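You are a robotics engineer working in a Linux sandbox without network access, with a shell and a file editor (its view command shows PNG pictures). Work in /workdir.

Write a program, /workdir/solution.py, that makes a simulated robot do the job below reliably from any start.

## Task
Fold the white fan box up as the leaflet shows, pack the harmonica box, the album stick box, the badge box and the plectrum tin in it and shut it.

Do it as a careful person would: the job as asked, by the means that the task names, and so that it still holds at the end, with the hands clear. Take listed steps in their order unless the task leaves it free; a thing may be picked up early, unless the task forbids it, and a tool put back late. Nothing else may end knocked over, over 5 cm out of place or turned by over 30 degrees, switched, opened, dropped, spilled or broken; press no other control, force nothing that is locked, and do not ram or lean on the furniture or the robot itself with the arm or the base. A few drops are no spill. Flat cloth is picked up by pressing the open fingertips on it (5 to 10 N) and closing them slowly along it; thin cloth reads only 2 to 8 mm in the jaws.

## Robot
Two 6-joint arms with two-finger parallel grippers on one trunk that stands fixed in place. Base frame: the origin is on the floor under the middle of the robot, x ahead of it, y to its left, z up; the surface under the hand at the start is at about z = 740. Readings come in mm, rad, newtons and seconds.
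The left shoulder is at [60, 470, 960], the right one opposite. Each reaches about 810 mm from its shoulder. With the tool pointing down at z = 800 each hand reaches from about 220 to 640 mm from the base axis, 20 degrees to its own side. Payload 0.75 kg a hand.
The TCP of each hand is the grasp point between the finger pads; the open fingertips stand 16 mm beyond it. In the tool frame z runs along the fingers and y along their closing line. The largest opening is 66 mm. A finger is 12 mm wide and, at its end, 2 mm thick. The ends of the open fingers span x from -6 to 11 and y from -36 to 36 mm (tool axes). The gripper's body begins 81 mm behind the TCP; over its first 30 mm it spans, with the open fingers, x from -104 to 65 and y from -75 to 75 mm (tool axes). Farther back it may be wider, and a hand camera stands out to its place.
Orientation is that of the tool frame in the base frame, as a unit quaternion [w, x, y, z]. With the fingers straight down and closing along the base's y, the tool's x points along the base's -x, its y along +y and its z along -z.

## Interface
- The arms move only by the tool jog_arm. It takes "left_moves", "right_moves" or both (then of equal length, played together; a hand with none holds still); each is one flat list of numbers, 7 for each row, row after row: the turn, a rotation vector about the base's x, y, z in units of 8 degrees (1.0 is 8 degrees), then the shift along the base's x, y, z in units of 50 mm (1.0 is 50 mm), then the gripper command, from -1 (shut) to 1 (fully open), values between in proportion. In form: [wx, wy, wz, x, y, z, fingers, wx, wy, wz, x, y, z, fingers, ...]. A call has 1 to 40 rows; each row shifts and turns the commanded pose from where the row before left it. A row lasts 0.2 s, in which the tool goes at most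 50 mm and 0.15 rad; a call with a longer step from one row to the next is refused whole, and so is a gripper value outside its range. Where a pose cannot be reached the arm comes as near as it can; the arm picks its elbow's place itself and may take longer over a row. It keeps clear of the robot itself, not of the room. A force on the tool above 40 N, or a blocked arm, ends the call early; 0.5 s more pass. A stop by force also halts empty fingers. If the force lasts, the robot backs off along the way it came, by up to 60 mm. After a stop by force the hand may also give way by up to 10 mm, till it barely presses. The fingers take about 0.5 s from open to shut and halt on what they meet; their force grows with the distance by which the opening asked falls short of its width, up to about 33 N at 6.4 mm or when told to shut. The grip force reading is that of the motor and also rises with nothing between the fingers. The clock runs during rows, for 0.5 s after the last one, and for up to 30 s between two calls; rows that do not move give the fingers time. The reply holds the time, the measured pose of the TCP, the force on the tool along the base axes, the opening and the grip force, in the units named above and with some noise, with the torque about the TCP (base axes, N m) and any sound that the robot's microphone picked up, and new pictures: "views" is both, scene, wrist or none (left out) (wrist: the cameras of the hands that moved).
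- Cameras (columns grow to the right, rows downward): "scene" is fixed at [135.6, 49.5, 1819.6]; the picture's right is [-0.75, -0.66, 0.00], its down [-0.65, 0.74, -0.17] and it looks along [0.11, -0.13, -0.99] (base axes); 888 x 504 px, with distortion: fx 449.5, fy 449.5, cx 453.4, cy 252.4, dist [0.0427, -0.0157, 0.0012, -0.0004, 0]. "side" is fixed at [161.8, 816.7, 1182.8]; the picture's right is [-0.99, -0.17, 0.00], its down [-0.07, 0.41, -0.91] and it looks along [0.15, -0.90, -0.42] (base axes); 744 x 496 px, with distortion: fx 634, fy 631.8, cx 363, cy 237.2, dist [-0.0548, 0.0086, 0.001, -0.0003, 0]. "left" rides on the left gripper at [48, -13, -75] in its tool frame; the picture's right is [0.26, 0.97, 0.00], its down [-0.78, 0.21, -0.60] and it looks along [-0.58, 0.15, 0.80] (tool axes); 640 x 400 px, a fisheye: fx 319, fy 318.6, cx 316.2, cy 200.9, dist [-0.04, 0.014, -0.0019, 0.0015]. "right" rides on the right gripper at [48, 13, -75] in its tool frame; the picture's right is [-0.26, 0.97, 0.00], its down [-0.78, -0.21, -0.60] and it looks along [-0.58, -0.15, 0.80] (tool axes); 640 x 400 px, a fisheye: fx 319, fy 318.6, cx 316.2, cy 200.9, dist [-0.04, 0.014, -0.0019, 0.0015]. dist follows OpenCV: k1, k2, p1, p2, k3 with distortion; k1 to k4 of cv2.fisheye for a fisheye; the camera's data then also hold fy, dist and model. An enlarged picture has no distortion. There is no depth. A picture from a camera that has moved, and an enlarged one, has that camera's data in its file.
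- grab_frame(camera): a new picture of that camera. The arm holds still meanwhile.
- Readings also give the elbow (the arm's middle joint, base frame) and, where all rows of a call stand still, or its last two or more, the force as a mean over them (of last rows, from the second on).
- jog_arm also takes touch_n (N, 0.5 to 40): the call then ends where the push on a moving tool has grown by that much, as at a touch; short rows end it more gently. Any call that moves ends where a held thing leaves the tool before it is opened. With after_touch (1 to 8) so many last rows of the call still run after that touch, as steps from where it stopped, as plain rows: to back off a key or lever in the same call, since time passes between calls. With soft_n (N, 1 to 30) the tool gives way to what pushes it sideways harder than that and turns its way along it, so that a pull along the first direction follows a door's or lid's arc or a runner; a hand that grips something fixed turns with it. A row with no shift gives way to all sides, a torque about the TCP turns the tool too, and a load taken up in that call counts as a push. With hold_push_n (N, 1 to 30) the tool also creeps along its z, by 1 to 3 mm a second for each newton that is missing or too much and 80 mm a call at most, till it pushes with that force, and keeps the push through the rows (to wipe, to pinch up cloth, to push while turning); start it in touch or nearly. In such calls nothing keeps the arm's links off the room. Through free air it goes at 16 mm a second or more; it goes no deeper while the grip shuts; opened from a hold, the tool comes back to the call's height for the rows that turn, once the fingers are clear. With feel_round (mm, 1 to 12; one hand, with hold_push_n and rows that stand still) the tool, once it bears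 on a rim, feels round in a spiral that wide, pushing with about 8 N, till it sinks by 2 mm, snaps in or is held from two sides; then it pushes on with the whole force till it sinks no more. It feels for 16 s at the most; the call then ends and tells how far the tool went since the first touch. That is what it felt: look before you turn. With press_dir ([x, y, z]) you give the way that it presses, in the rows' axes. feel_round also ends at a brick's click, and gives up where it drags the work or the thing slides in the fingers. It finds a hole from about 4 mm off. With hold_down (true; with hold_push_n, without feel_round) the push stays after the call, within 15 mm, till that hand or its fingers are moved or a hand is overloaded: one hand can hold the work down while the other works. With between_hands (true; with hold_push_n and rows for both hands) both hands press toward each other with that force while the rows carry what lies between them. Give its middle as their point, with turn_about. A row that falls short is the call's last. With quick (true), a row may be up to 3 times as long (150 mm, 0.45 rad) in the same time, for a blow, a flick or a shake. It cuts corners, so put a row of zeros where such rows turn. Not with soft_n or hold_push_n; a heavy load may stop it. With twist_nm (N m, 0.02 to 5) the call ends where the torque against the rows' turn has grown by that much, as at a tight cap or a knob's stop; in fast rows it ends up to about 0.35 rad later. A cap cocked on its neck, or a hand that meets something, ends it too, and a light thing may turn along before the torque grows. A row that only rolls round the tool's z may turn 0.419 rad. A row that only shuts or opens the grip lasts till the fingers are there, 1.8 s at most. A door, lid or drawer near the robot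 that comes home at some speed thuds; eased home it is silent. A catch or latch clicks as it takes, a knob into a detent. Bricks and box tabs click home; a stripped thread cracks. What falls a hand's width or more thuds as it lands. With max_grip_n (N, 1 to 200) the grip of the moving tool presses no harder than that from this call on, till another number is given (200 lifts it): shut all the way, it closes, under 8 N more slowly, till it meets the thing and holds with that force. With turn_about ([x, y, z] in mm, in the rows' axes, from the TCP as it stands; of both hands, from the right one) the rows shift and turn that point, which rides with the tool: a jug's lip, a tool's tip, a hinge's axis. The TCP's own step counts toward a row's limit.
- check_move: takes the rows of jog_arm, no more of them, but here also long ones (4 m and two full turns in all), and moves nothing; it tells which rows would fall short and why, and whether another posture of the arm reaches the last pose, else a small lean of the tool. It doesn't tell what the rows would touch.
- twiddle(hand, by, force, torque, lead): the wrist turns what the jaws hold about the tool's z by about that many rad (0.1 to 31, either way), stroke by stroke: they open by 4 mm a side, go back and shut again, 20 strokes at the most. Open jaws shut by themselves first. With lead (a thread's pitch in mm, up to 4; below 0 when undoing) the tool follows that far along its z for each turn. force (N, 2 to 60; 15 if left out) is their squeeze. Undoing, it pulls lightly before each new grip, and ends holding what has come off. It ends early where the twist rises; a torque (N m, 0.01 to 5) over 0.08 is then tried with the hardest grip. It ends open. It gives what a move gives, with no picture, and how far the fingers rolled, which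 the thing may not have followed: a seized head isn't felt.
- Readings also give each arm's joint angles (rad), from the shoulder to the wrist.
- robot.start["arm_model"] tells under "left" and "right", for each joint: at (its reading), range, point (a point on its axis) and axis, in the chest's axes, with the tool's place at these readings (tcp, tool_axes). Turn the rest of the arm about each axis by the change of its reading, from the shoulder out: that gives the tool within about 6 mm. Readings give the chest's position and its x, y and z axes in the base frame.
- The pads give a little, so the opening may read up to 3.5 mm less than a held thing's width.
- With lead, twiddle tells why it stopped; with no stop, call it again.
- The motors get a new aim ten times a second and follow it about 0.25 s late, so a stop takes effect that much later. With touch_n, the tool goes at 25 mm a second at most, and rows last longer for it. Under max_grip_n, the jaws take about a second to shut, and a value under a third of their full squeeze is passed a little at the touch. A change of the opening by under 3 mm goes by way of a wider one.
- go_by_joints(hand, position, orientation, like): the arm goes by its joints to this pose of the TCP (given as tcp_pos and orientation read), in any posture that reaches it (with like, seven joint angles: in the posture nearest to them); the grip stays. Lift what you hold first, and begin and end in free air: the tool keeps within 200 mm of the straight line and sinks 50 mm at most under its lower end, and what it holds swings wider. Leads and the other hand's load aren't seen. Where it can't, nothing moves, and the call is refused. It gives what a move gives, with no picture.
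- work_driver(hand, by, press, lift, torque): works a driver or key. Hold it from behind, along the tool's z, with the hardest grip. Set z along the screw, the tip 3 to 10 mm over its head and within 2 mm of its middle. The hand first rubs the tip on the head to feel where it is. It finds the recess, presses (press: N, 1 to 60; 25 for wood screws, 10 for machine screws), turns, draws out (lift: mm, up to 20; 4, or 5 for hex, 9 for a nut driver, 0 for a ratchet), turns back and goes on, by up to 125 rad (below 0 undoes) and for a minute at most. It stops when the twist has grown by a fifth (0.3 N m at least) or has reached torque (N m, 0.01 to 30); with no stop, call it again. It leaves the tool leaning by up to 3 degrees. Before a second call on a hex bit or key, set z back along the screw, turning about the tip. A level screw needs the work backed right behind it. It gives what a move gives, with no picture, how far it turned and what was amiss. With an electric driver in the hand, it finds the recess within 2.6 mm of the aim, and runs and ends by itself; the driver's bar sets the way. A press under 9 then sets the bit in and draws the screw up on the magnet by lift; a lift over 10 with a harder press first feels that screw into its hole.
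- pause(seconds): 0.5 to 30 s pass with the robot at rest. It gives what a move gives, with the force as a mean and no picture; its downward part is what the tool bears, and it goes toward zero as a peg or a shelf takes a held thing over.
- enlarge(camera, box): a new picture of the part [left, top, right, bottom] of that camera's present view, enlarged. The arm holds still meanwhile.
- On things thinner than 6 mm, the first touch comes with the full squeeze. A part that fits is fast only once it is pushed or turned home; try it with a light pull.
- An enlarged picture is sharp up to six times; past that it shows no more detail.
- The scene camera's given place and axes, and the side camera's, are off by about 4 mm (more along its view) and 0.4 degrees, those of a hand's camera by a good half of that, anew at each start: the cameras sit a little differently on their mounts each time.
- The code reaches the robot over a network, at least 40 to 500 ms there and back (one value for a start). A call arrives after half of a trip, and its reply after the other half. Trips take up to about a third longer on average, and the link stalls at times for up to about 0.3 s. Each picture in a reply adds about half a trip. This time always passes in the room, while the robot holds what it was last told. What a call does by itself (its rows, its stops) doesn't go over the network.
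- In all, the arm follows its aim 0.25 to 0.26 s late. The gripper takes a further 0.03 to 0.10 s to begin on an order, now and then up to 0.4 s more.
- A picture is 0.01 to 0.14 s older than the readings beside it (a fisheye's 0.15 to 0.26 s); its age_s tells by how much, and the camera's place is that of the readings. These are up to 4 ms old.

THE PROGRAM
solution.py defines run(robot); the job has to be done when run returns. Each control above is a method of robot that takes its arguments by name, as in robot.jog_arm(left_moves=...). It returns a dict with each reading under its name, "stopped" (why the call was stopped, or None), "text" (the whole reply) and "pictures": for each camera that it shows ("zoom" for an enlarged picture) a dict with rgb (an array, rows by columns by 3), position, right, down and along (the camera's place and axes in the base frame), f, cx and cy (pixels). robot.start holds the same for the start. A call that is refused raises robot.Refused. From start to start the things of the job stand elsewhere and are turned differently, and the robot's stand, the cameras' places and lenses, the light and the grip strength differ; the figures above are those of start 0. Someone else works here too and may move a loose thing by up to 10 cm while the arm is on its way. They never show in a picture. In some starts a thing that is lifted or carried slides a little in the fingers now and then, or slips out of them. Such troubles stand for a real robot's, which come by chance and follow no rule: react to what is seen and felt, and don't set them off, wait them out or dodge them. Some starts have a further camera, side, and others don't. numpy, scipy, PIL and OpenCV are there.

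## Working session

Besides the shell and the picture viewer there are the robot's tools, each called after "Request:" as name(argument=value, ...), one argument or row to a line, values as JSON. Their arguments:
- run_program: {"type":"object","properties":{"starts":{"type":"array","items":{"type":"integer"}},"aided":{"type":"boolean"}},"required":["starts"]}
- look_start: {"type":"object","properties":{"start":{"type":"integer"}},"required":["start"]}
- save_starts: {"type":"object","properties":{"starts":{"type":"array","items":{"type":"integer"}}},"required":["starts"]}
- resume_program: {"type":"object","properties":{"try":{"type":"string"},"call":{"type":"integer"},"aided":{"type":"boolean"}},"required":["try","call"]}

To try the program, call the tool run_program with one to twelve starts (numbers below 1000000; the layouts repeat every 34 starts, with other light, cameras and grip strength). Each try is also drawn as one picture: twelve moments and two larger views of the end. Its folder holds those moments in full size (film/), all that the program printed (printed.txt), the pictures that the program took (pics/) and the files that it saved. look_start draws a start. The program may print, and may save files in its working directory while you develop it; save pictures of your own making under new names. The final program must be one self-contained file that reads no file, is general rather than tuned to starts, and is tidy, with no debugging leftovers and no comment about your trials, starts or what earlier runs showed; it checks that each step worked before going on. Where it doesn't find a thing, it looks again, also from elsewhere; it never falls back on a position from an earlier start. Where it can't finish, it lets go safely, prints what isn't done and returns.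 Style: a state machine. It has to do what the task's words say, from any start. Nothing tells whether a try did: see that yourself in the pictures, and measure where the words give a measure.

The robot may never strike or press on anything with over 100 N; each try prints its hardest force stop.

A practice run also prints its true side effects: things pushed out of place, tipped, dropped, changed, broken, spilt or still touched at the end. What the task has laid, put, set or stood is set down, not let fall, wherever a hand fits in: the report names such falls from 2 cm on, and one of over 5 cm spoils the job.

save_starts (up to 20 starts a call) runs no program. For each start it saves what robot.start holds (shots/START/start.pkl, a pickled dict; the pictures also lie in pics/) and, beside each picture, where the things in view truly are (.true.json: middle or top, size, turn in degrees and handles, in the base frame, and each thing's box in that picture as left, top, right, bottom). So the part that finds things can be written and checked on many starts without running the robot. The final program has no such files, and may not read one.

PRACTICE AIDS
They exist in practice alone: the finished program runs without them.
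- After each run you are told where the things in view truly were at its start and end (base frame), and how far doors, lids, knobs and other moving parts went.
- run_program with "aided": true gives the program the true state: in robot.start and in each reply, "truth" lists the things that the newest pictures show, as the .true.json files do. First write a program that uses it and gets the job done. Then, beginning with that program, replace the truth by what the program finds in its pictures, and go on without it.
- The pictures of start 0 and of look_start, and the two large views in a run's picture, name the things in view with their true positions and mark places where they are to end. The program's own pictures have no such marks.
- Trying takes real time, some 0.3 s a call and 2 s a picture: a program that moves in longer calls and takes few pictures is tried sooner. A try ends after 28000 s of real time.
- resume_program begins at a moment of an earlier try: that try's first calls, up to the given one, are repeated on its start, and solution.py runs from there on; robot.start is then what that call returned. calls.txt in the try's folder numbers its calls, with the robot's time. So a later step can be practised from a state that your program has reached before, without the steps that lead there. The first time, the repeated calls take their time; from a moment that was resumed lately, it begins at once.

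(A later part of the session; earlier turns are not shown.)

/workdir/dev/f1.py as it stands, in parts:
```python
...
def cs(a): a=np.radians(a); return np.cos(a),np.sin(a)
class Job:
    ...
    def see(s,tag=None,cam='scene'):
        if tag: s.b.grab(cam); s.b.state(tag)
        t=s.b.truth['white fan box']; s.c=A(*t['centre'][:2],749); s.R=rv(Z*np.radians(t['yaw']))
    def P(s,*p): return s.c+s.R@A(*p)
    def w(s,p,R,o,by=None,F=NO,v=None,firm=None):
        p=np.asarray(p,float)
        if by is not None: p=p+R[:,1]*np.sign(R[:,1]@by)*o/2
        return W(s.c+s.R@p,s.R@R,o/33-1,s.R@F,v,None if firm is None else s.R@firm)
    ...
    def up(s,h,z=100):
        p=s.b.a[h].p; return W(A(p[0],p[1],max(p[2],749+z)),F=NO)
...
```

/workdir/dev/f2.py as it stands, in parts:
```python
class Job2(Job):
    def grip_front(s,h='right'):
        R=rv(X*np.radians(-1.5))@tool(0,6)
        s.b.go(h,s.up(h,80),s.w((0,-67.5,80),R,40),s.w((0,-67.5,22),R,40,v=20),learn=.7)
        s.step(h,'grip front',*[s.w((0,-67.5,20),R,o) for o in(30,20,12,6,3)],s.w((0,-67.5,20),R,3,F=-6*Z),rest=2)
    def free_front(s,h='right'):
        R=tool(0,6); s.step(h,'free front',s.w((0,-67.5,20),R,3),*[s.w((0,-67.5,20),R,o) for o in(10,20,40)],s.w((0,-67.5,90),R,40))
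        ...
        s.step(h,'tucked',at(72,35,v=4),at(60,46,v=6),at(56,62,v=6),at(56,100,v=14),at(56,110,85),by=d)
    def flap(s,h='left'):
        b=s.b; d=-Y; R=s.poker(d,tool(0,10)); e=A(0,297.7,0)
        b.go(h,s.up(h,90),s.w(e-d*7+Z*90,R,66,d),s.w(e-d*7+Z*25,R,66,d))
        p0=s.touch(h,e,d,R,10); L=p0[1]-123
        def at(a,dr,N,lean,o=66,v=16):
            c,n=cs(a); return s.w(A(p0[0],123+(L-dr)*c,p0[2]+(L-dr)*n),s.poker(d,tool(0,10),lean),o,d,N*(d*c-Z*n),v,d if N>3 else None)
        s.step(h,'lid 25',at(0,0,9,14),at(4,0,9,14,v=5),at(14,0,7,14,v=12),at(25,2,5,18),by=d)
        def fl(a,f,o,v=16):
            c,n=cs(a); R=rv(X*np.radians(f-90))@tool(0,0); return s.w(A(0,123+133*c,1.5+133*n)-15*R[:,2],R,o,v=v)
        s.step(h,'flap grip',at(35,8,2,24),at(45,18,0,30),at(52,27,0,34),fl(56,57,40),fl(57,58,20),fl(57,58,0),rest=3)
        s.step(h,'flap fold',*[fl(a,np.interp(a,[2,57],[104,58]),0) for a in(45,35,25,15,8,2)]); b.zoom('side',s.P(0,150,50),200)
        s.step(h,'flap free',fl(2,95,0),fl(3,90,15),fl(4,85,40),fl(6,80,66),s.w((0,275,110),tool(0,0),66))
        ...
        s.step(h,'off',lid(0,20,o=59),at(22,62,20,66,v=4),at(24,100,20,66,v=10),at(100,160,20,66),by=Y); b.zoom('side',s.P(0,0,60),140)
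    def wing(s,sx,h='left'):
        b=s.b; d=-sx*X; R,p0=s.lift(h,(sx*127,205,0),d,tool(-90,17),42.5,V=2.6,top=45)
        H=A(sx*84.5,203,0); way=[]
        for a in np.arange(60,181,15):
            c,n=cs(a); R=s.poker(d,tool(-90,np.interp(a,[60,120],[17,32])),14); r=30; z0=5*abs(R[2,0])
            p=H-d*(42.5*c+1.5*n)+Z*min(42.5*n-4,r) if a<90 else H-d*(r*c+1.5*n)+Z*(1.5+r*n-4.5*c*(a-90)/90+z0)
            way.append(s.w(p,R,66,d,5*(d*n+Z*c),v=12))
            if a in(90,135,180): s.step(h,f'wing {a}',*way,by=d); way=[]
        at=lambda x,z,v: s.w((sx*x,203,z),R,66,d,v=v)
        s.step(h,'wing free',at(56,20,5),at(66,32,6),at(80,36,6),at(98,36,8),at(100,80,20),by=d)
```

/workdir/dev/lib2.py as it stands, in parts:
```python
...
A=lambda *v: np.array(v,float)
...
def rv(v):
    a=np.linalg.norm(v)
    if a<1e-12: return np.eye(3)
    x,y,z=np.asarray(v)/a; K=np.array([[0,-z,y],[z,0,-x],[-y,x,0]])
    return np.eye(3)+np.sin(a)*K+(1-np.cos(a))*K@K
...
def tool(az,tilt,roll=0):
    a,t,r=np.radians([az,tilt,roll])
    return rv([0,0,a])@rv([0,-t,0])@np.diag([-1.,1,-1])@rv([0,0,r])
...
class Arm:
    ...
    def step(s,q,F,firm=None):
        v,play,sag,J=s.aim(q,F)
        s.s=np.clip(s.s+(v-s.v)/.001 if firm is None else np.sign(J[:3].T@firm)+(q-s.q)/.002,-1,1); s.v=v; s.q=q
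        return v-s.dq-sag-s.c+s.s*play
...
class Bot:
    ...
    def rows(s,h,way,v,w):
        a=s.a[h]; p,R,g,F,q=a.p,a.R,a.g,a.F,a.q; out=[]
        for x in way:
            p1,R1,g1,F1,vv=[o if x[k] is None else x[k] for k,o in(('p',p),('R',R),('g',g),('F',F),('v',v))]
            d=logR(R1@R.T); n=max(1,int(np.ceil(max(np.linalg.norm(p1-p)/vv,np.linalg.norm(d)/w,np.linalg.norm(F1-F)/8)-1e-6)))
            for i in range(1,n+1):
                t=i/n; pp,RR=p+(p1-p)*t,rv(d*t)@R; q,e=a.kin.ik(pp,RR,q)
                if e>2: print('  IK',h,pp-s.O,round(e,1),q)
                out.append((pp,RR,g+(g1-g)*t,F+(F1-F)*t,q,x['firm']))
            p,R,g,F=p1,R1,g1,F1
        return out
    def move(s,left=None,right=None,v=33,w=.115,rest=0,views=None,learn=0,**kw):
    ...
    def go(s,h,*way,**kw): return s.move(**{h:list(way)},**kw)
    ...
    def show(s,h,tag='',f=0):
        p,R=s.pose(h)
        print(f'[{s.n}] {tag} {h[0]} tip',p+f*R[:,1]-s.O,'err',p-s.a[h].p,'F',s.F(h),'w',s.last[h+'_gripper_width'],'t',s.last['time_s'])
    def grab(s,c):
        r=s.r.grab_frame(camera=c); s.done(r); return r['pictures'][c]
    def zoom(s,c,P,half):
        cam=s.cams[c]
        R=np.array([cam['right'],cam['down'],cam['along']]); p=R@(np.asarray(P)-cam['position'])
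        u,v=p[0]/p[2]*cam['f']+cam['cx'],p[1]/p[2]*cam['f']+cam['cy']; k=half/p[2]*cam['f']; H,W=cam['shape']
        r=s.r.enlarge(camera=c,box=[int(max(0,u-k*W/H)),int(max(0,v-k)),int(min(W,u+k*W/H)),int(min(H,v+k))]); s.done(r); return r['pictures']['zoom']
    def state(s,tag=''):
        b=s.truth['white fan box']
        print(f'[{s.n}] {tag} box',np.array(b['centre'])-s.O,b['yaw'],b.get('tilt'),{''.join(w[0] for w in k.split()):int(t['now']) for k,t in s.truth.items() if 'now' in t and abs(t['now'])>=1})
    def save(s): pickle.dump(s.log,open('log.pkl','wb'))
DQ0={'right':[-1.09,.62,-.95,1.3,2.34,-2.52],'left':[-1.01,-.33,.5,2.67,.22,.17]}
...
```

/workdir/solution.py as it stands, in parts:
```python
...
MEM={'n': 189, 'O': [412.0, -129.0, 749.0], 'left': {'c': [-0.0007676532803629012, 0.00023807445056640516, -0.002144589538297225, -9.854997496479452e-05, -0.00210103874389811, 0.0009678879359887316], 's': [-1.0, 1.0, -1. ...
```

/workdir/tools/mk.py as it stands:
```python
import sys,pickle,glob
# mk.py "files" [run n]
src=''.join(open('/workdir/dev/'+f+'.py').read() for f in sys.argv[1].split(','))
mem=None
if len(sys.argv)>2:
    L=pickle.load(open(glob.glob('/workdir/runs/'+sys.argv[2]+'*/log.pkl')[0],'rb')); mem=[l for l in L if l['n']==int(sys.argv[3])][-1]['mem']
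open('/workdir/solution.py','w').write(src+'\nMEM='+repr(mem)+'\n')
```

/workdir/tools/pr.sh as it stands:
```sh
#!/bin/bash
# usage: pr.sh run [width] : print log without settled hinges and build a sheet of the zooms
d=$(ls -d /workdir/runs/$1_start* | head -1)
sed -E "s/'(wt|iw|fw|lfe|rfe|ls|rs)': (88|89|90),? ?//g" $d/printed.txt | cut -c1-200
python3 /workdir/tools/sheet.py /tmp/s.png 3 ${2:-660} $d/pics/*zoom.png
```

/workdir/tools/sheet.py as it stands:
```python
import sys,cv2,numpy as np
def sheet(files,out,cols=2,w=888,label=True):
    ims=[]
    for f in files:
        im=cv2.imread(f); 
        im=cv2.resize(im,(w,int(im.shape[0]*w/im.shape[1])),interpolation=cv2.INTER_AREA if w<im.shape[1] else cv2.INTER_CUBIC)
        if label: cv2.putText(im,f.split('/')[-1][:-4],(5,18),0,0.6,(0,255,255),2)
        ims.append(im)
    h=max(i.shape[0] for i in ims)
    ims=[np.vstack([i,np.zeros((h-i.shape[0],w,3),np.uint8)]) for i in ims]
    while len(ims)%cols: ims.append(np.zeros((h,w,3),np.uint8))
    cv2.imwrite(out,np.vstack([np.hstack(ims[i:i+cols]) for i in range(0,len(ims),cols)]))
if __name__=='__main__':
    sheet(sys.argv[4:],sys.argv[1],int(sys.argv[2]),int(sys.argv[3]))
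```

View /tmp/s.png

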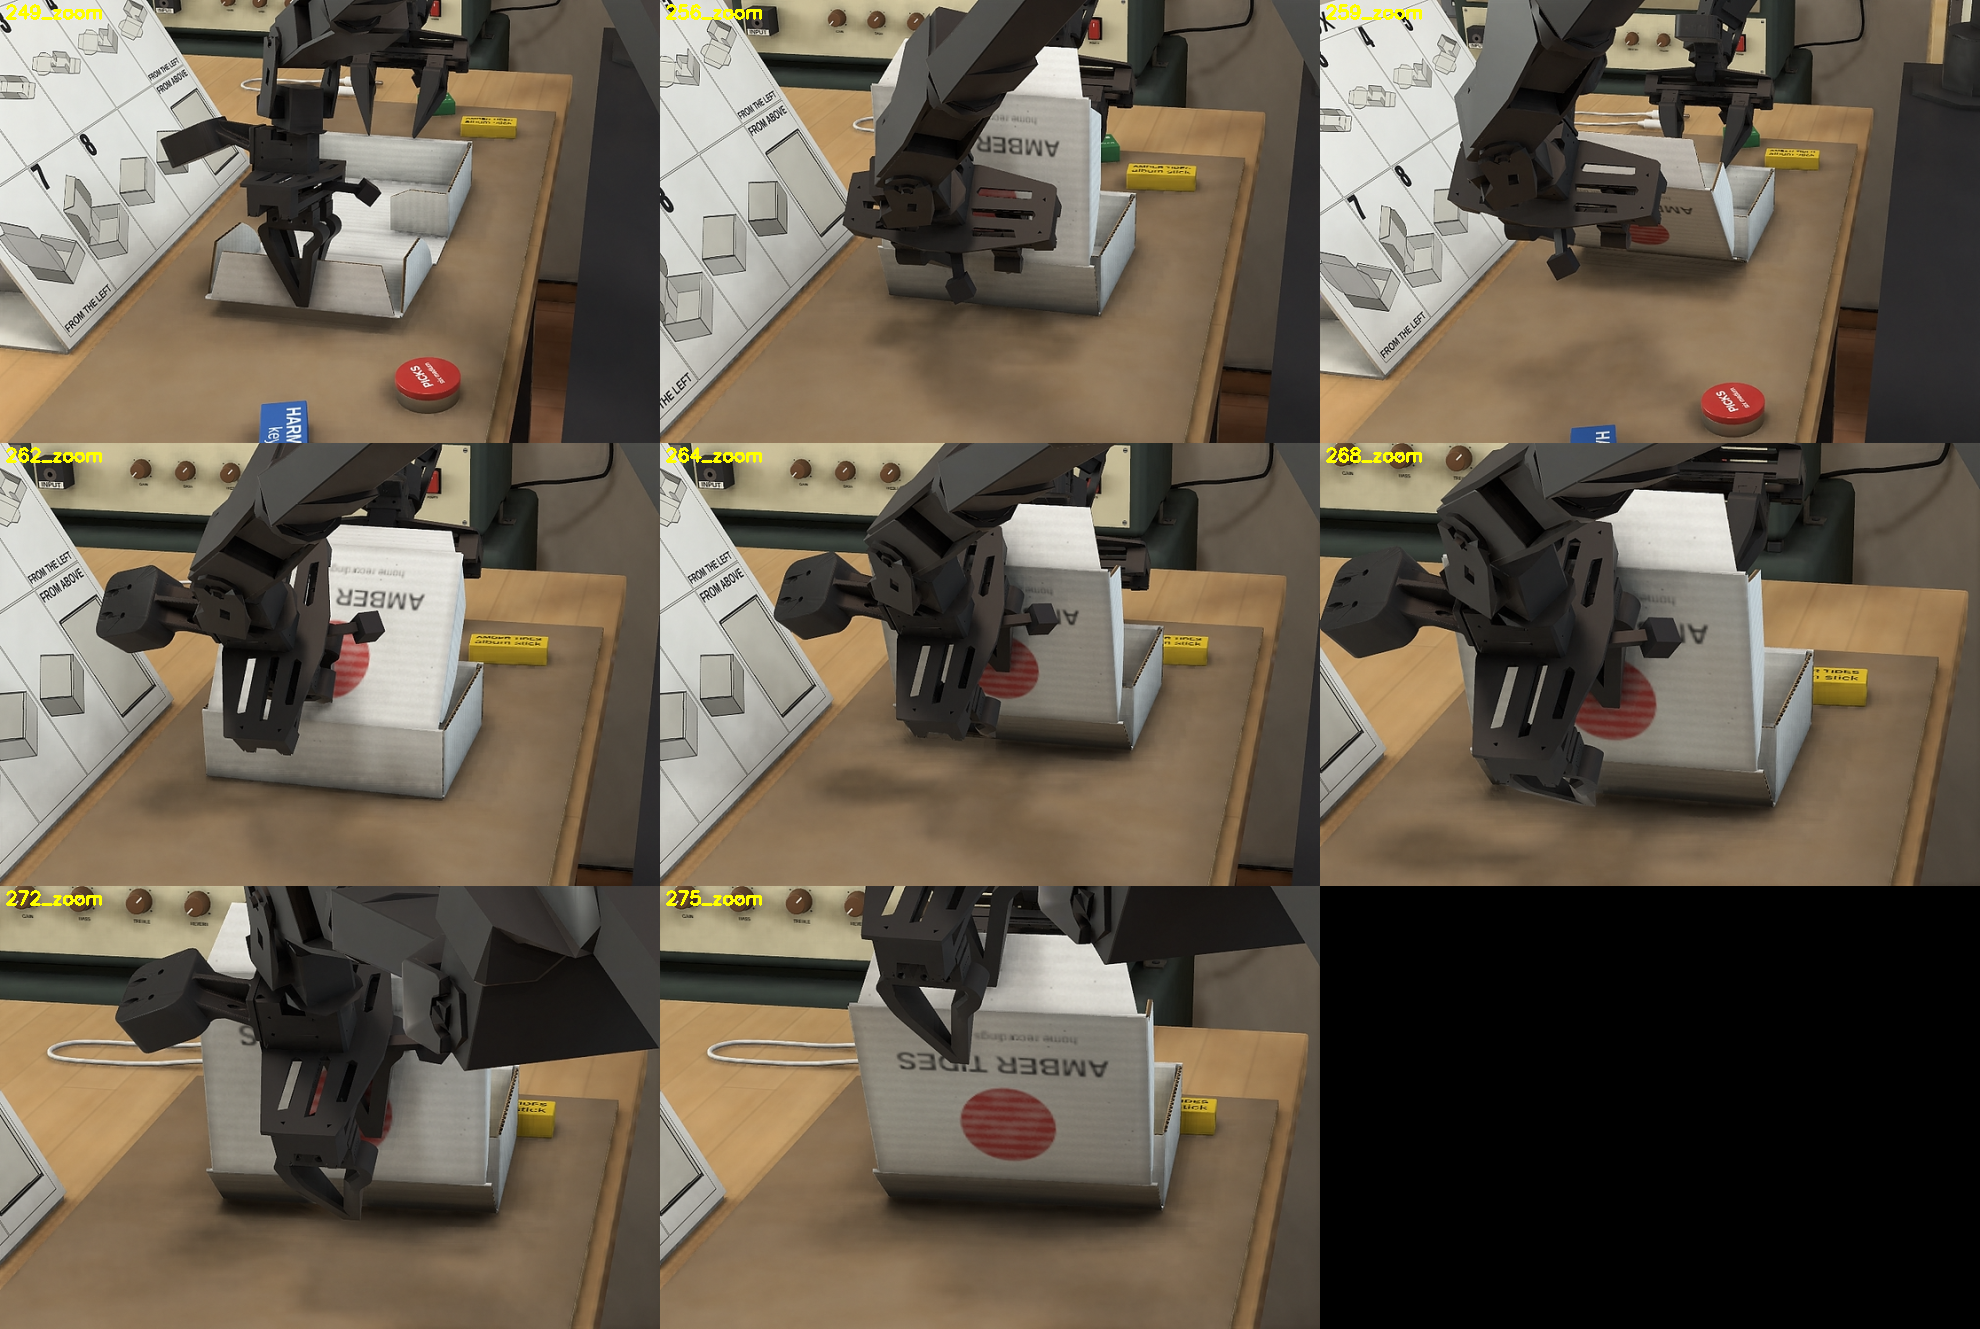

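```bash
cd /workdir
python3 - <<'E'
s=open('/workdir/dev/f2.py').read()
a=s.index("    def flap(s"); b=s.index("    def wing(s")
s=s[:a]+'''    def handle(s,h='left'):
        def at(a,o,dz=0,v=14):
            T=rv(X*np.radians(a)); return s.w(A(-84.5,72,1.5)+T@A(0,118+a/25,16)+Z*dz,T@tool(-90,40),o,v=v)
        s.b.go(h,s.up(h,90),at(0,40,70,30),at(0,40,v=20),learn=.7)
        s.step(h,'wing grip',at(0,20),at(0,8),at(0,0),rest=2)
        s.step(h,'wing up',*[at(a,0) for a in(10,20,30,40,52)]); s.b.zoom('side',s.P(0,120,60),200)
        s.step(h,'wing down',*[at(a,0) for a in(40,30,18)],at(18,10),at(18,40),at(18,40,80,25))
    def flap(s,h='left'):
        b=s.b; d=-Y
        def pt(y,z,lean,v=16): return s.w(A(0,y,z),rv(-X*np.radians(lean))@tool(0,0),66,d,v=v)
        def at(a,r,lean): c,n=cs(a); return pt(72+r*c+2*n,r*n-2*c,lean)
        def fl(a,f,o,v=16):
            c,n=cs(a); R=rv(X*np.radians(f-90))@tool(0,0); return s.w(A(0,72+185*c,1.5+185*n)-14*R[:,2],R,o,v=v)
        b.go(h,pt(310,130,35,30),pt(308,25,35,25),learn=.7)
        s.step(h,'under',pt(306,6,35,8),pt(272,6,35,10),at(12,199,35),by=d)
        s.step(h,'lid 60',*[at(a,199,35) for a in(24,36,48,60)],by=d)
        s.step(h,'lid 92',at(70,199,35),at(80,199,37),at(92,199,40),by=d); b.zoom('side',s.P(0,100,100),200)
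        s.step(h,'flap grip',at(80,199,37),at(68,199,35),at(54,199,34),fl(56,57,40),fl(56,57,20),fl(56,57,0),rest=3)
        s.step(h,'flap fold',*[fl(a,np.interp(a,[8,56],[110,57]),0) for a in(45,35,25,16,8)]); b.zoom('side',s.P(0,150,50),200)
        s.step(h,'flap free',fl(10,100,0),fl(13,92,0),fl(14,85,20),fl(15,80,66),s.w((0,270,150),tool(0,0),66))
    def shut(s):
        b=s.b; h='left'; R0=tool(0,0); Rr=tool(90,45)
        def at(y,z,lean=45,o=0,v=16,F=NO):
            R=rv(-X*np.radians(lean))@R0; return s.w((0,y,z),R,o,Y,F,v)
        def arc(a,r,**k): c,n=cs(a); return at(72+r*c+3*n,r*n-3*c,**k)
        def lid(e,lean,r=56,o=64,**k): c,n=cs(e); return at(72-r*c+3*n,52.5+r*n+3*c,lean,o,**k)
        tip=lambda y,z,v=8: s.w(A(0,y,z)+5.5*Rr[:,0],Rr,50,v=v)
        def fl(e,a,r=27,v=10): c,n=cs(e); C,N=cs(a); return tip(72-133*c+r*C+1.5*N,52.5+133*n+r*N-1.5*C,v)
        b.move(left=[at(320,150,v=30),at(305,30,v=25)],right=[s.up('right',90),tip(-100,80,25),tip(-85,46,15)],learn=.7)
        b.move(left=[at(300,8,v=8),at(255,8,v=10),arc(14,172)],right=[tip(-73.5,46,4)],views='scene'); b.state('under')
        s.step(h,'lid up',*[arc(a,r) for a,r in((30,172),(45,172),(60,170),(75,165),(88,160))],by=Y); b.zoom('side',s.P(0,30,80),160)
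        s.step(h,'lid 55',lid(85,46,100,0),lid(75,46,85,20),lid(65,46,72,40),lid(55,46,62,60),by=Y); b.zoom('side',s.P(0,30,80),160)
        s.step(h,'lid 35',lid(45,45,v=6),lid(35,40,v=6),by=Y); b.zoom('side',s.P(0,30,80),160)
        b.go('right',tip(-100,60,15),tip(-110,130,20))
        s.step(h,'lid 27',lid(27,36,v=4),by=Y)
        s.step('right','flap',fl(27,165),fl(27,195),fl(27,220),fl(27,240),fl(27,258)); b.zoom('side',s.P(0,0,60),140)
        for e,l,y,z in((20,31,-56,72),(12,26,-58,62)):
            b.move(left=[lid(e,l,v=3)],right=[tip(y,z)],views='scene'); b.state(f'lid {e}'); s.show(h,'',Y); s.show('right','')
        b.go('right',tip(-90,75),views='scene'); b.state('right off'); b.zoom('side',s.P(0,0,60),140)
        s.step(h,'down',lid(6,22,v=3,o=61),lid(0,20,v=3,o=59),lid(0,20,o=59,F=-8*Z),by=Y)
        s.step(h,'off',lid(0,20,o=59),at(22,62,20,66,v=4),at(24,100,20,66,v=10),at(100,160,20,66),by=Y); b.zoom('side',s.P(0,0,60),140)
'''+s[b:]
open('/workdir/dev/f2.py','w').write(s)
E
sed -i "s/if e>2: print('  IK',h,pp-s.O,round(e,1),q)/if e>2 and i==n: print('  IK',h,pp-s.O,round(e,1),q)/" dev/lib2.py
cat > dev/e24.py <<'E'
def run(robot):
    b=Bot(robot,DQ0,MEM); b.grab('scene'); j=s=Job2(b)
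    b.go('left',s.w((-60,200,120),tool(-90,30),66))
    s.grip_front(); s.see('held'); s.handle(); s.see('handle done'); s.flap(); s.free_front(); s.see('flap done'); b.zoom('side',s.P(0,100,50),220)
    s.shut()
    b.save()
E
python3 tools/mk.py lib2,f1,f2,e24 047 184
```

```text
(no output)
```

Request:
resume_program(
  try="047_start0",
  call=184,
  aided=true,
)

```text
start 0: the program ran to its end; ended at 417 s after 42 calls; force stops 0; side effects: none; picture: runs/050_start0/film.png
truly, at the start (base frame, mm): white fan box middle [412.0, -129.0, 750.0], turned 0.0 degrees; harmonica box middle [359.0, 318.0, 760.0], turned 108.0 degrees; white fan box inside top [412.0, -127.0, 752.0], turned 0.0 degrees; album stick box middle [311.0, -363.0, 758.0], turned -176.0 degrees; badge box middle [394.0, -443.0, 758.0], turned -158.0 degrees; plectrum tin middle [282.0, 212.0, 758.0], turned -55.0 degrees; white fan box left lid wing middle [308.0, 64.0, 750.0], turned to 0.0 degrees (shut 90.0, open 0.0); white fan box lid middle [412.0, 61.0, 750.0], turned to 0.0 degrees (shut 90.0, open 0.0); white fan box left back ear middle [298.0, -32.0, 750.0], turned to 0.0 degrees (shut 90.0, open 0.0); white fan box back wall middle [412.0, -31.0, 750.0], turned to -0.0 degrees (shut 90.0, open 0.0); packing project board middle [397.0, -70.0, 744.0], turned -90.0 degrees; white fan box lid flap middle [412.0, 148.0, 750.0], turned to 0.0 degrees (shut 90.0, open 0.0); white fan box left side middle [297.0, -129.0, 750.0], turned to 0.0 degrees (shut 90.0, open 0.0); white fan box right lid wing middle [516.0, 64.0, 750.0], turned to 0.0 degrees (shut 90.0, open 0.0); white fan box right back ear middle [526.0, -32.0, 750.0], turned to 0.0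 degrees (shut 90.0, open 0.0); white fan box right side middle [527.0, -129.0, 750.0], turned to 0.0 degrees (shut 90.0, open 0.0)
truly, at the end (base frame, mm): white fan box middle [404.0, -226.0, 750.0], turned 2.0 degrees; harmonica box middle [359.0, 318.0, 760.0], turned 108.0 degrees; white fan box inside top [404.0, -225.0, 752.0], turned 2.0 degrees; album stick box middle [311.0, -363.0, 758.0], turned -176.0 degrees; badge box middle [394.0, -443.0, 758.0], turned -158.0 degrees; plectrum tin middle [282.0, 212.0, 758.0], turned -55.0 degrees; white fan box wall top middle [406.0, -295.0, 802.0], turned to 86.5 degrees (shut 90.0, open 0.0); white fan box inner wall middle [406.0, -291.0, 777.0], turned to 92.7 degrees (shut 90.0, open 0.0); white fan box front wall middle [406.0, -298.0, 776.0], turned to 89.4 degrees (shut 90.0, open 0.0); white fan box left side middle [314.0, -229.0, 776.0], turned to 89.0 degrees (shut 90.0, open 0.0); white fan box left back ear middle [341.0, -161.0, 776.0], turned to 92.4 degrees (shut 90.0, open 0.0); white fan box left front ear middle [345.0, -297.0, 777.0], turned to 89.6 degrees (shut 90.0, open 0.0); white fan box right back ear middle [463.0, -158.0, 776.0], turned to 92.0 degrees (shut 90.0, open 0.0); white fan box back wall middle [401.0, -136.0, 767.0], turned to 41.1 degrees (shut 90.0, open 0.0); white fan box right side middle [493.0, -224.0, 776.0], turned to 89.0 degrees (shut 90.0, open 0.0); white fan box lid middle [400.0, -108.0, 850.0], turned to 41.6 degrees (shut 90.0, open 0.0)
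truly, parts that move: white fan box left lid wing turns from 90 (shut) to 0 (open) degrees: 0 at the start, 0 to 92.6 on the way, 89.5 at the end; white fan box lid turns from 90 (shut) to 0 (open) degrees: 0 at the start, -0.8 to 84.4 on the way, 41.6 at the end; white fan box left back ear turns from 90 (shut) to 0 (open) degrees: 0 at the start, 0 to 109.9 on the way, 92.4 at the end; white fan box back wall turns from 90 (shut) to 0 (open) degrees: -0 at the start, -0 to 91.2 on the way, 41.1 at the end; white fan box lid flap turns from 90 (shut) to 0 (open) degrees: 0 at the start, -0.2 to 100.2 on the way, 46.9 at the end; white fan box left side turns from 90 (shut) to 0 (open) degrees: 0 at the start, 0 to 89.1 on the way, 89 at the end; white fan box right lid wing turns from 90 (shut) to 0 (open) degrees: 0 at the start, 0 to 91.3 on the way, 91.2 at the end; white fan box right back ear turns from 90 (shut) to 0 (open) degrees: 0 at the start, 0 to 109.9 on the way, 92 at the end
  48.4 106.7] err [12.4  9.   1.9] F [0.9 4.5 4.7] w 59.2 t 397.1
[212] lid 55 box [-1. 13. 23.] -2.0 17 {'llw': 89, 'l': 15, 'wt': 86, 'lf': 50, 'iw': 92, 'lfe': 90, 'rs': 89, 'lbe': 101, 'ls': 89, 'rbe': 101, 'fw': 90, 'rlw': 91, 'rfe': 89, 'bw': 90}
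[214] lid 35 l [20.6 43.8 87.4] err [19.8 15.5  0.3] F [-3.3 11.6  3.6] w 63.8 t 399.2
[214] lid 35 box [ 7.  6. 15.] -2.0 11 {'llw': 89, 'l': 45, 'wt': 86, 'lf': 46, 'iw': 92, 'lfe': 90, 'rs': 89, 'lbe': 109, 'ls': 89, 'rbe': 109, 'fw': 90, 'rlw': 91, 'rfe': 89, 'bw': 91}
[217] lid 27 l [-0.6 24.2 79.3] err [-0.8  0.8 -1.4] F [-2.7  5.2  1. ] w 64.2 t 402.6
[217] lid 27 box [-10. -85.   1.] 0.0 0 {'llw': 89, 'l': 20, 'wt': 86, 'lf': 46, 'iw': 92, 'lfe': 90, 'rs': 89, 'lbe': 92, 'ls': 89, 'rbe': 92, 'fw': 89, 'rlw': 91, 'rfe': 89, 'bw': 53}
[218] flap r [  0.4 -57.8  81.2] err [ 0.4 -0.3 -1.7] F [-1.7 -1.6  0.7] w 50.5 t 405.6
[218] flap box [-10. -86.   1.] 0.0 0 {'llw': 89, 'l': 20, 'wt': 86, 'lf': 46, 'iw': 92, 'lfe': 90, 'rs': 89, 'lbe': 92, 'ls': 89, 'rbe': 92, 'fw': 89, 'rlw': 91, 'rfe': 89, 'bw': 53}
[220] lid 20 box [-10. -87.   1.] 0.0 0 {'llw': 89, 'l': 25, 'wt': 86, 'lf': 46, 'iw': 92, 'lfe': 90, 'rs': 89, 'lbe': 92, 'ls': 89, 'rbe': 92, 'fw': 89, 'rlw': 91, 'rfe': 89, 'bw': 53}
[220]  l [-0.  20.9 75.1] err [-0.1  0.5  0.3] F [-2.1  5.9  1.2] w 64.2 t 407.2
[220]  r [ -1.3 -60.3  67.2] err [-1.3 -0.4 -0.9] F [1.  1.8 1.7] w 50.5 t 407.2
[221] lid 12 box [-10. -87.   1.] 0.0 0 {'llw': 89, 'l': 36, 'wt': 86, 'lf': 46, 'iw': 92, 'lfe': 90, 'rs': 89, 'lbe': 92, 'ls': 89, 'rbe': 92, 'fw': 89, 'rlw': 91, 'rfe': 89, 'bw': 49}
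[221]  l [ 1.1 15.6 74.2] err [ 0.9 -2.4  6.5] F [-3.1  5.8  4.5] w 64.2 t 408.5
[221]  r [ -0.9 -61.5  56.5] err [-0.9  0.4 -1.6] F [0.7 0.5 1.7] w 50.5 t 408.5
[222] right off box [-10. -87.   1.] 0.0 0 {'llw': 89, 'l': 36, 'wt': 86, 'lf': 46, 'iw': 92, 'lfe': 89, 'rs': 89, 'lbe': 92, 'ls': 89, 'rbe': 92, 'fw': 89, 'rlw': 91, 'rfe': 89, 'bw': 49}
[224] down l [-0.6 21.4 44.3] err [ -0.9   5.7 -10.9] F [ 2.5 -1.2  4.7] w 59.2 t 412.9
[224] down box [ -8. -93.  21.] 2.0 16 {'llw': 89, 'l': 84, 'wt': 86, 'lf': 46, 'iw': 92, 'lfe': 89, 'rs': 89, 'lbe': 92, 'ls': 89, 'rbe': 92, 'fw': 89, 'rlw': 91, 'rfe': 89, 'bw': 25}
[225] off l [ -3.1  98.8 157.3] err [-3.  -2.  -2.4] F [ 4.1 -4.2 -0.1] w 64.3 t 416.7
[225] off box [ -8. -97.   1.] 2.0 0 {'llw': 89, 'l': 41, 'wt': 86, 'lf': 46, 'iw': 92, 'lfe': 89, 'rs': 89, 'lbe': 92, 'ls': 89, 'rbe': 92, 'fw': 89, 'rlw': 91, 'rfe': 89, 'bw': 41}
```

```bash
cd /workdir; tools/pr.sh 050
```

```text
[188] grip front r [ -1.4 -69.3  17.7] err [-1.5 -1.7 -2.3] F [-0.4  0.3  6.7] w 8.6 t 344.2
[188] grip front box [-13.   9.   1.] -1.0 0 {'llw': 92, 'iw': 92, 'lbe': 92, 'rbe': 92, }
[189] held box [-13.   9.   1.] -1.0 0 {'llw': 92, 'iw': 92, 'lbe': 92, 'rbe': 92, }
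[191] wing grip l [-82.6 187.8  18.2] err [ 1.9 -2.3  0.7] F [-0.5  3.1  2.2] w 1.8 t 348.6
[191] wing grip box [-12.   9.   1.] -2.0 0 {'llw': 89, 'iw': 92, 'lbe': 92, 'rbe': 92, }
[192] wing up l [-84.3 135.8 101.6] err [ 0.2  2.5 -4.4] F [-1.8  6.2 -1.9] w 1.9 t 351.4
[192] wing up box [-13.   9.   3.] -1.0 1 {'llw': 90, 'l': 9, 'iw': 92, 'lbe': 92, 'rbe': 92, }
[194] wing down l [-86.8 179.8 131.2] err [-2.3 -0.2 -2.2] F [ 0.7  0.8 -1.5] w 40.3 t 355.1
[194] wing down box [-13.   9.   1.] -1.0 0 {'llw': 89, 'l': 9, 'iw': 92, 'lbe': 92, 'rbe': 92, }
[195] handle done box [-13.   9.   1.] -1.0 0 {'llw': 89, 'l': 9, 'iw': 92, 'lbe': 92, 'rbe': 92, }
[197] under l [ -0.6 266.   38.7] err [-0.4 -0.2 -1.2] F [-0.7  0.6 -1.7] w 64.0 t 362.7
[197] under box [-13.   9.   1.] -1.0 0 {'llw': 89, 'iw': 92, 'lbe': 92, 'rbe': 92, 'rlw': 91}
[198] lid 60 l [  0.1 173.5 169.2] err [ 0.2  1.1 -2.5] F [-2.8  3.6 -0.6] w 64.2 t 366.0
[198] lid 60 box [-13.   9.   2.] -1.0 0 {'llw': 89, 'l': 10, 'lf': 1, 'iw': 92, 'lbe': 92, 'rbe': 92, 'rlw': 91}
[199] lid 92 l [ -1.3  67.  197. ] err [-1.3  0.8 -2.3] F [-3.8  4.8 -0.6] w 64.2 t 368.6
[199] lid 92 box [-12.   9.   2.] -1.0 0 {'llw': 89, 'l': 10, 'lf': 1, 'iw': 92, 'lbe': 92, 'rbe': 92, 'rlw': 91}
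[201] flap grip l [ -1.6 181.7 164.4] err [-1.6 -1.3 -2.2] F [ 2.5 -2.2 -0.7] w 2.0 t 373.9
[201] flap grip box [-12.   9.   2.] -1.0 0 {'llw': 89, 'l': 3, 'iw': 92, 'lbe': 92, 'rbe': 92, 'rlw': 91}
[202] flap fold l [ -0.4 249.8  39.7] err [-0.4 -0.6 -0.7] F [-1.3  2.6  1.2] w 2.1 t 376.9
[202] flap fold box [-12.   9.   1.] -1.0 0 {'llw': 89, 'lf': 100, 'iw': 92, 'lbe': 92, 'rbe': 92, 'rlw': 91}
[204] flap free l [ -2.6 268.1 147.4] err [-2.7 -1.8 -2.6] F [ 0.6  0.8 -1.5] w 66.1 t 380.0
[204] flap free box [-12.   9.   1.] -1.0 0 {'llw': 89, 'lf': 50, 'iw': 92, 'lbe': 92, 'rbe': 92, 'rlw': 91}
[205] free front r [  0.5 -67.   90.3] err [0.5 0.5 0.3] F [-0.1  0.  -2.6] w 39.5 t 382.5
[205] free front box [-12.   9.   1.] -1.0 0 {'llw': 89, 'wt': 87, 'lf': 50, 'iw': 92, 'lbe': 92, 'rbe': 92, 'rlw': 91}
[206] flap done box [-12.   9.   1.] -1.0 0 {'llw': 89, 'wt': 87, 'lf': 50, 'iw': 92, 'lbe': 92, 'rbe': 92, 'rlw': 91}
[209] under box [-12.   9.   1.] -1.0 0 {'llw': 89, 'wt': 87, 'lf': 50, 'iw': 92, 'lbe': 92, 'rbe': 92, 'rlw': 91, }
[210] lid up l [ -0.2  82.4 158.3] err [-0.2  1.8 -1.5] F [-2.8  4.3  0.4] w 0.0 t 394.5
[210] lid up box [-12.  24.  36.] -1.0 29 {'llw': 89, 'l': 3, 'wt': 87, 'lf': 50, 'iw': 92, 'lbe': 92, 'rbe': 92, 'rlw': 91, 'bw': 58}
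[212] lid 55 l [ 12.7  48.4 106.7] err [12.4  9.   1.9] F [0.9 4.5 4.7] w 59.2 t 397.1
[212] lid 55 box [-1. 13. 23.] -2.0 17 {'llw': 89, 'l': 15, 'wt': 86, 'lf': 50, 'iw': 92, 'lbe': 101, 'rbe': 101, 'rlw': 91, 'bw': 90}
[214] lid 35 l [20.6 43.8 87.4] err [19.8 15.5  0.3] F [-3.3 11.6  3.6] w 63.8 t 399.2
[214] lid 35 box [ 7.  6. 15.] -2.0 11 {'llw': 89, 'l': 45, 'wt': 86, 'lf': 46, 'iw': 92, 'lbe': 109, 'rbe': 109, 'rlw': 91, 'bw': 91}
[217] lid 27 l [-0.6 24.2 79.3] err [-0.8  0.8 -1.4] F [-2.7  5.2  1. ] w 64.2 t 402.6
[217] lid 27 box [-10. -85.   1.] 0.0 0 {'llw': 89, 'l': 20, 'wt': 86, 'lf': 46, 'iw': 92, 'lbe': 92, 'rbe': 92, 'rlw': 91, 'bw': 53}
[218] flap r [  0.4 -57.8  81.2] err [ 0.4 -0.3 -1.7] F [-1.7 -1.6  0.7] w 50.5 t 405.6
[218] flap box [-10. -86.   1.] 0.0 0 {'llw': 89, 'l': 20, 'wt': 86, 'lf': 46, 'iw': 92, 'lbe': 92, 'rbe': 92, 'rlw': 91, 'bw': 53}
[220] lid 20 box [-10. -87.   1.] 0.0 0 {'llw': 89, 'l': 25, 'wt': 86, 'lf': 46, 'iw': 92, 'lbe': 92, 'rbe': 92, 'rlw': 91, 'bw': 53}
[220]  l [-0.  20.9 75.1] err [-0.1  0.5  0.3] F [-2.1  5.9  1.2] w 64.2 t 407.2
[220]  r [ -1.3 -60.3  67.2] err [-1.3 -0.4 -0.9] F [1.  1.8 1.7] w 50.5 t 407.2
[221] lid 12 box [-10. -87.   1.] 0.0 0 {'llw': 89, 'l': 36, 'wt': 86, 'lf': 46, 'iw': 92, 'lbe': 92, 'rbe': 92, 'rlw': 91, 'bw': 49}
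[221]  l [ 1.1 15.6 74.2] err [ 0.9 -2.4  6.5] F [-3.1  5.8  4.5] w 64.2 t 408.5
[221]  r [ -0.9 -61.5  56.5] err [-0.9  0.4 -1.6] F [0.7 0.5 1.7] w 50.5 t 408.5
[222] right off box [-10. -87.   1.] 0.0 0 {'llw': 89, 'l': 36, 'wt': 86, 'lf': 46, 'iw': 92, 'lbe': 92, 'rbe': 92, 'rlw': 91, 'bw': 49}
[224] down l [-0.6 21.4 44.3] err [ -0.9   5.7 -10.9] F [ 2.5 -1.2  4.7] w 59.2 t 412.9
[224] down box [ -8. -93.  21.] 2.0 16 {'llw': 89, 'l': 84, 'wt': 86, 'lf': 46, 'iw': 92, 'lbe': 92, 'rbe': 92, 'rlw': 91, 'bw': 25}
[225] off l [ -3.1  98.8 157.3] err [-3.  -2.  -2.4] F [ 4.1 -4.2 -0.1] w 64.3 t 416.7
[225] off box [ -8. -97.   1.] 2.0 0 {'llw': 89, 'l': 41, 'wt': 86, 'lf': 46, 'iw': 92, 'lbe': 92, 'rbe': 92, 'rlw': 91, 'bw': 41}
```

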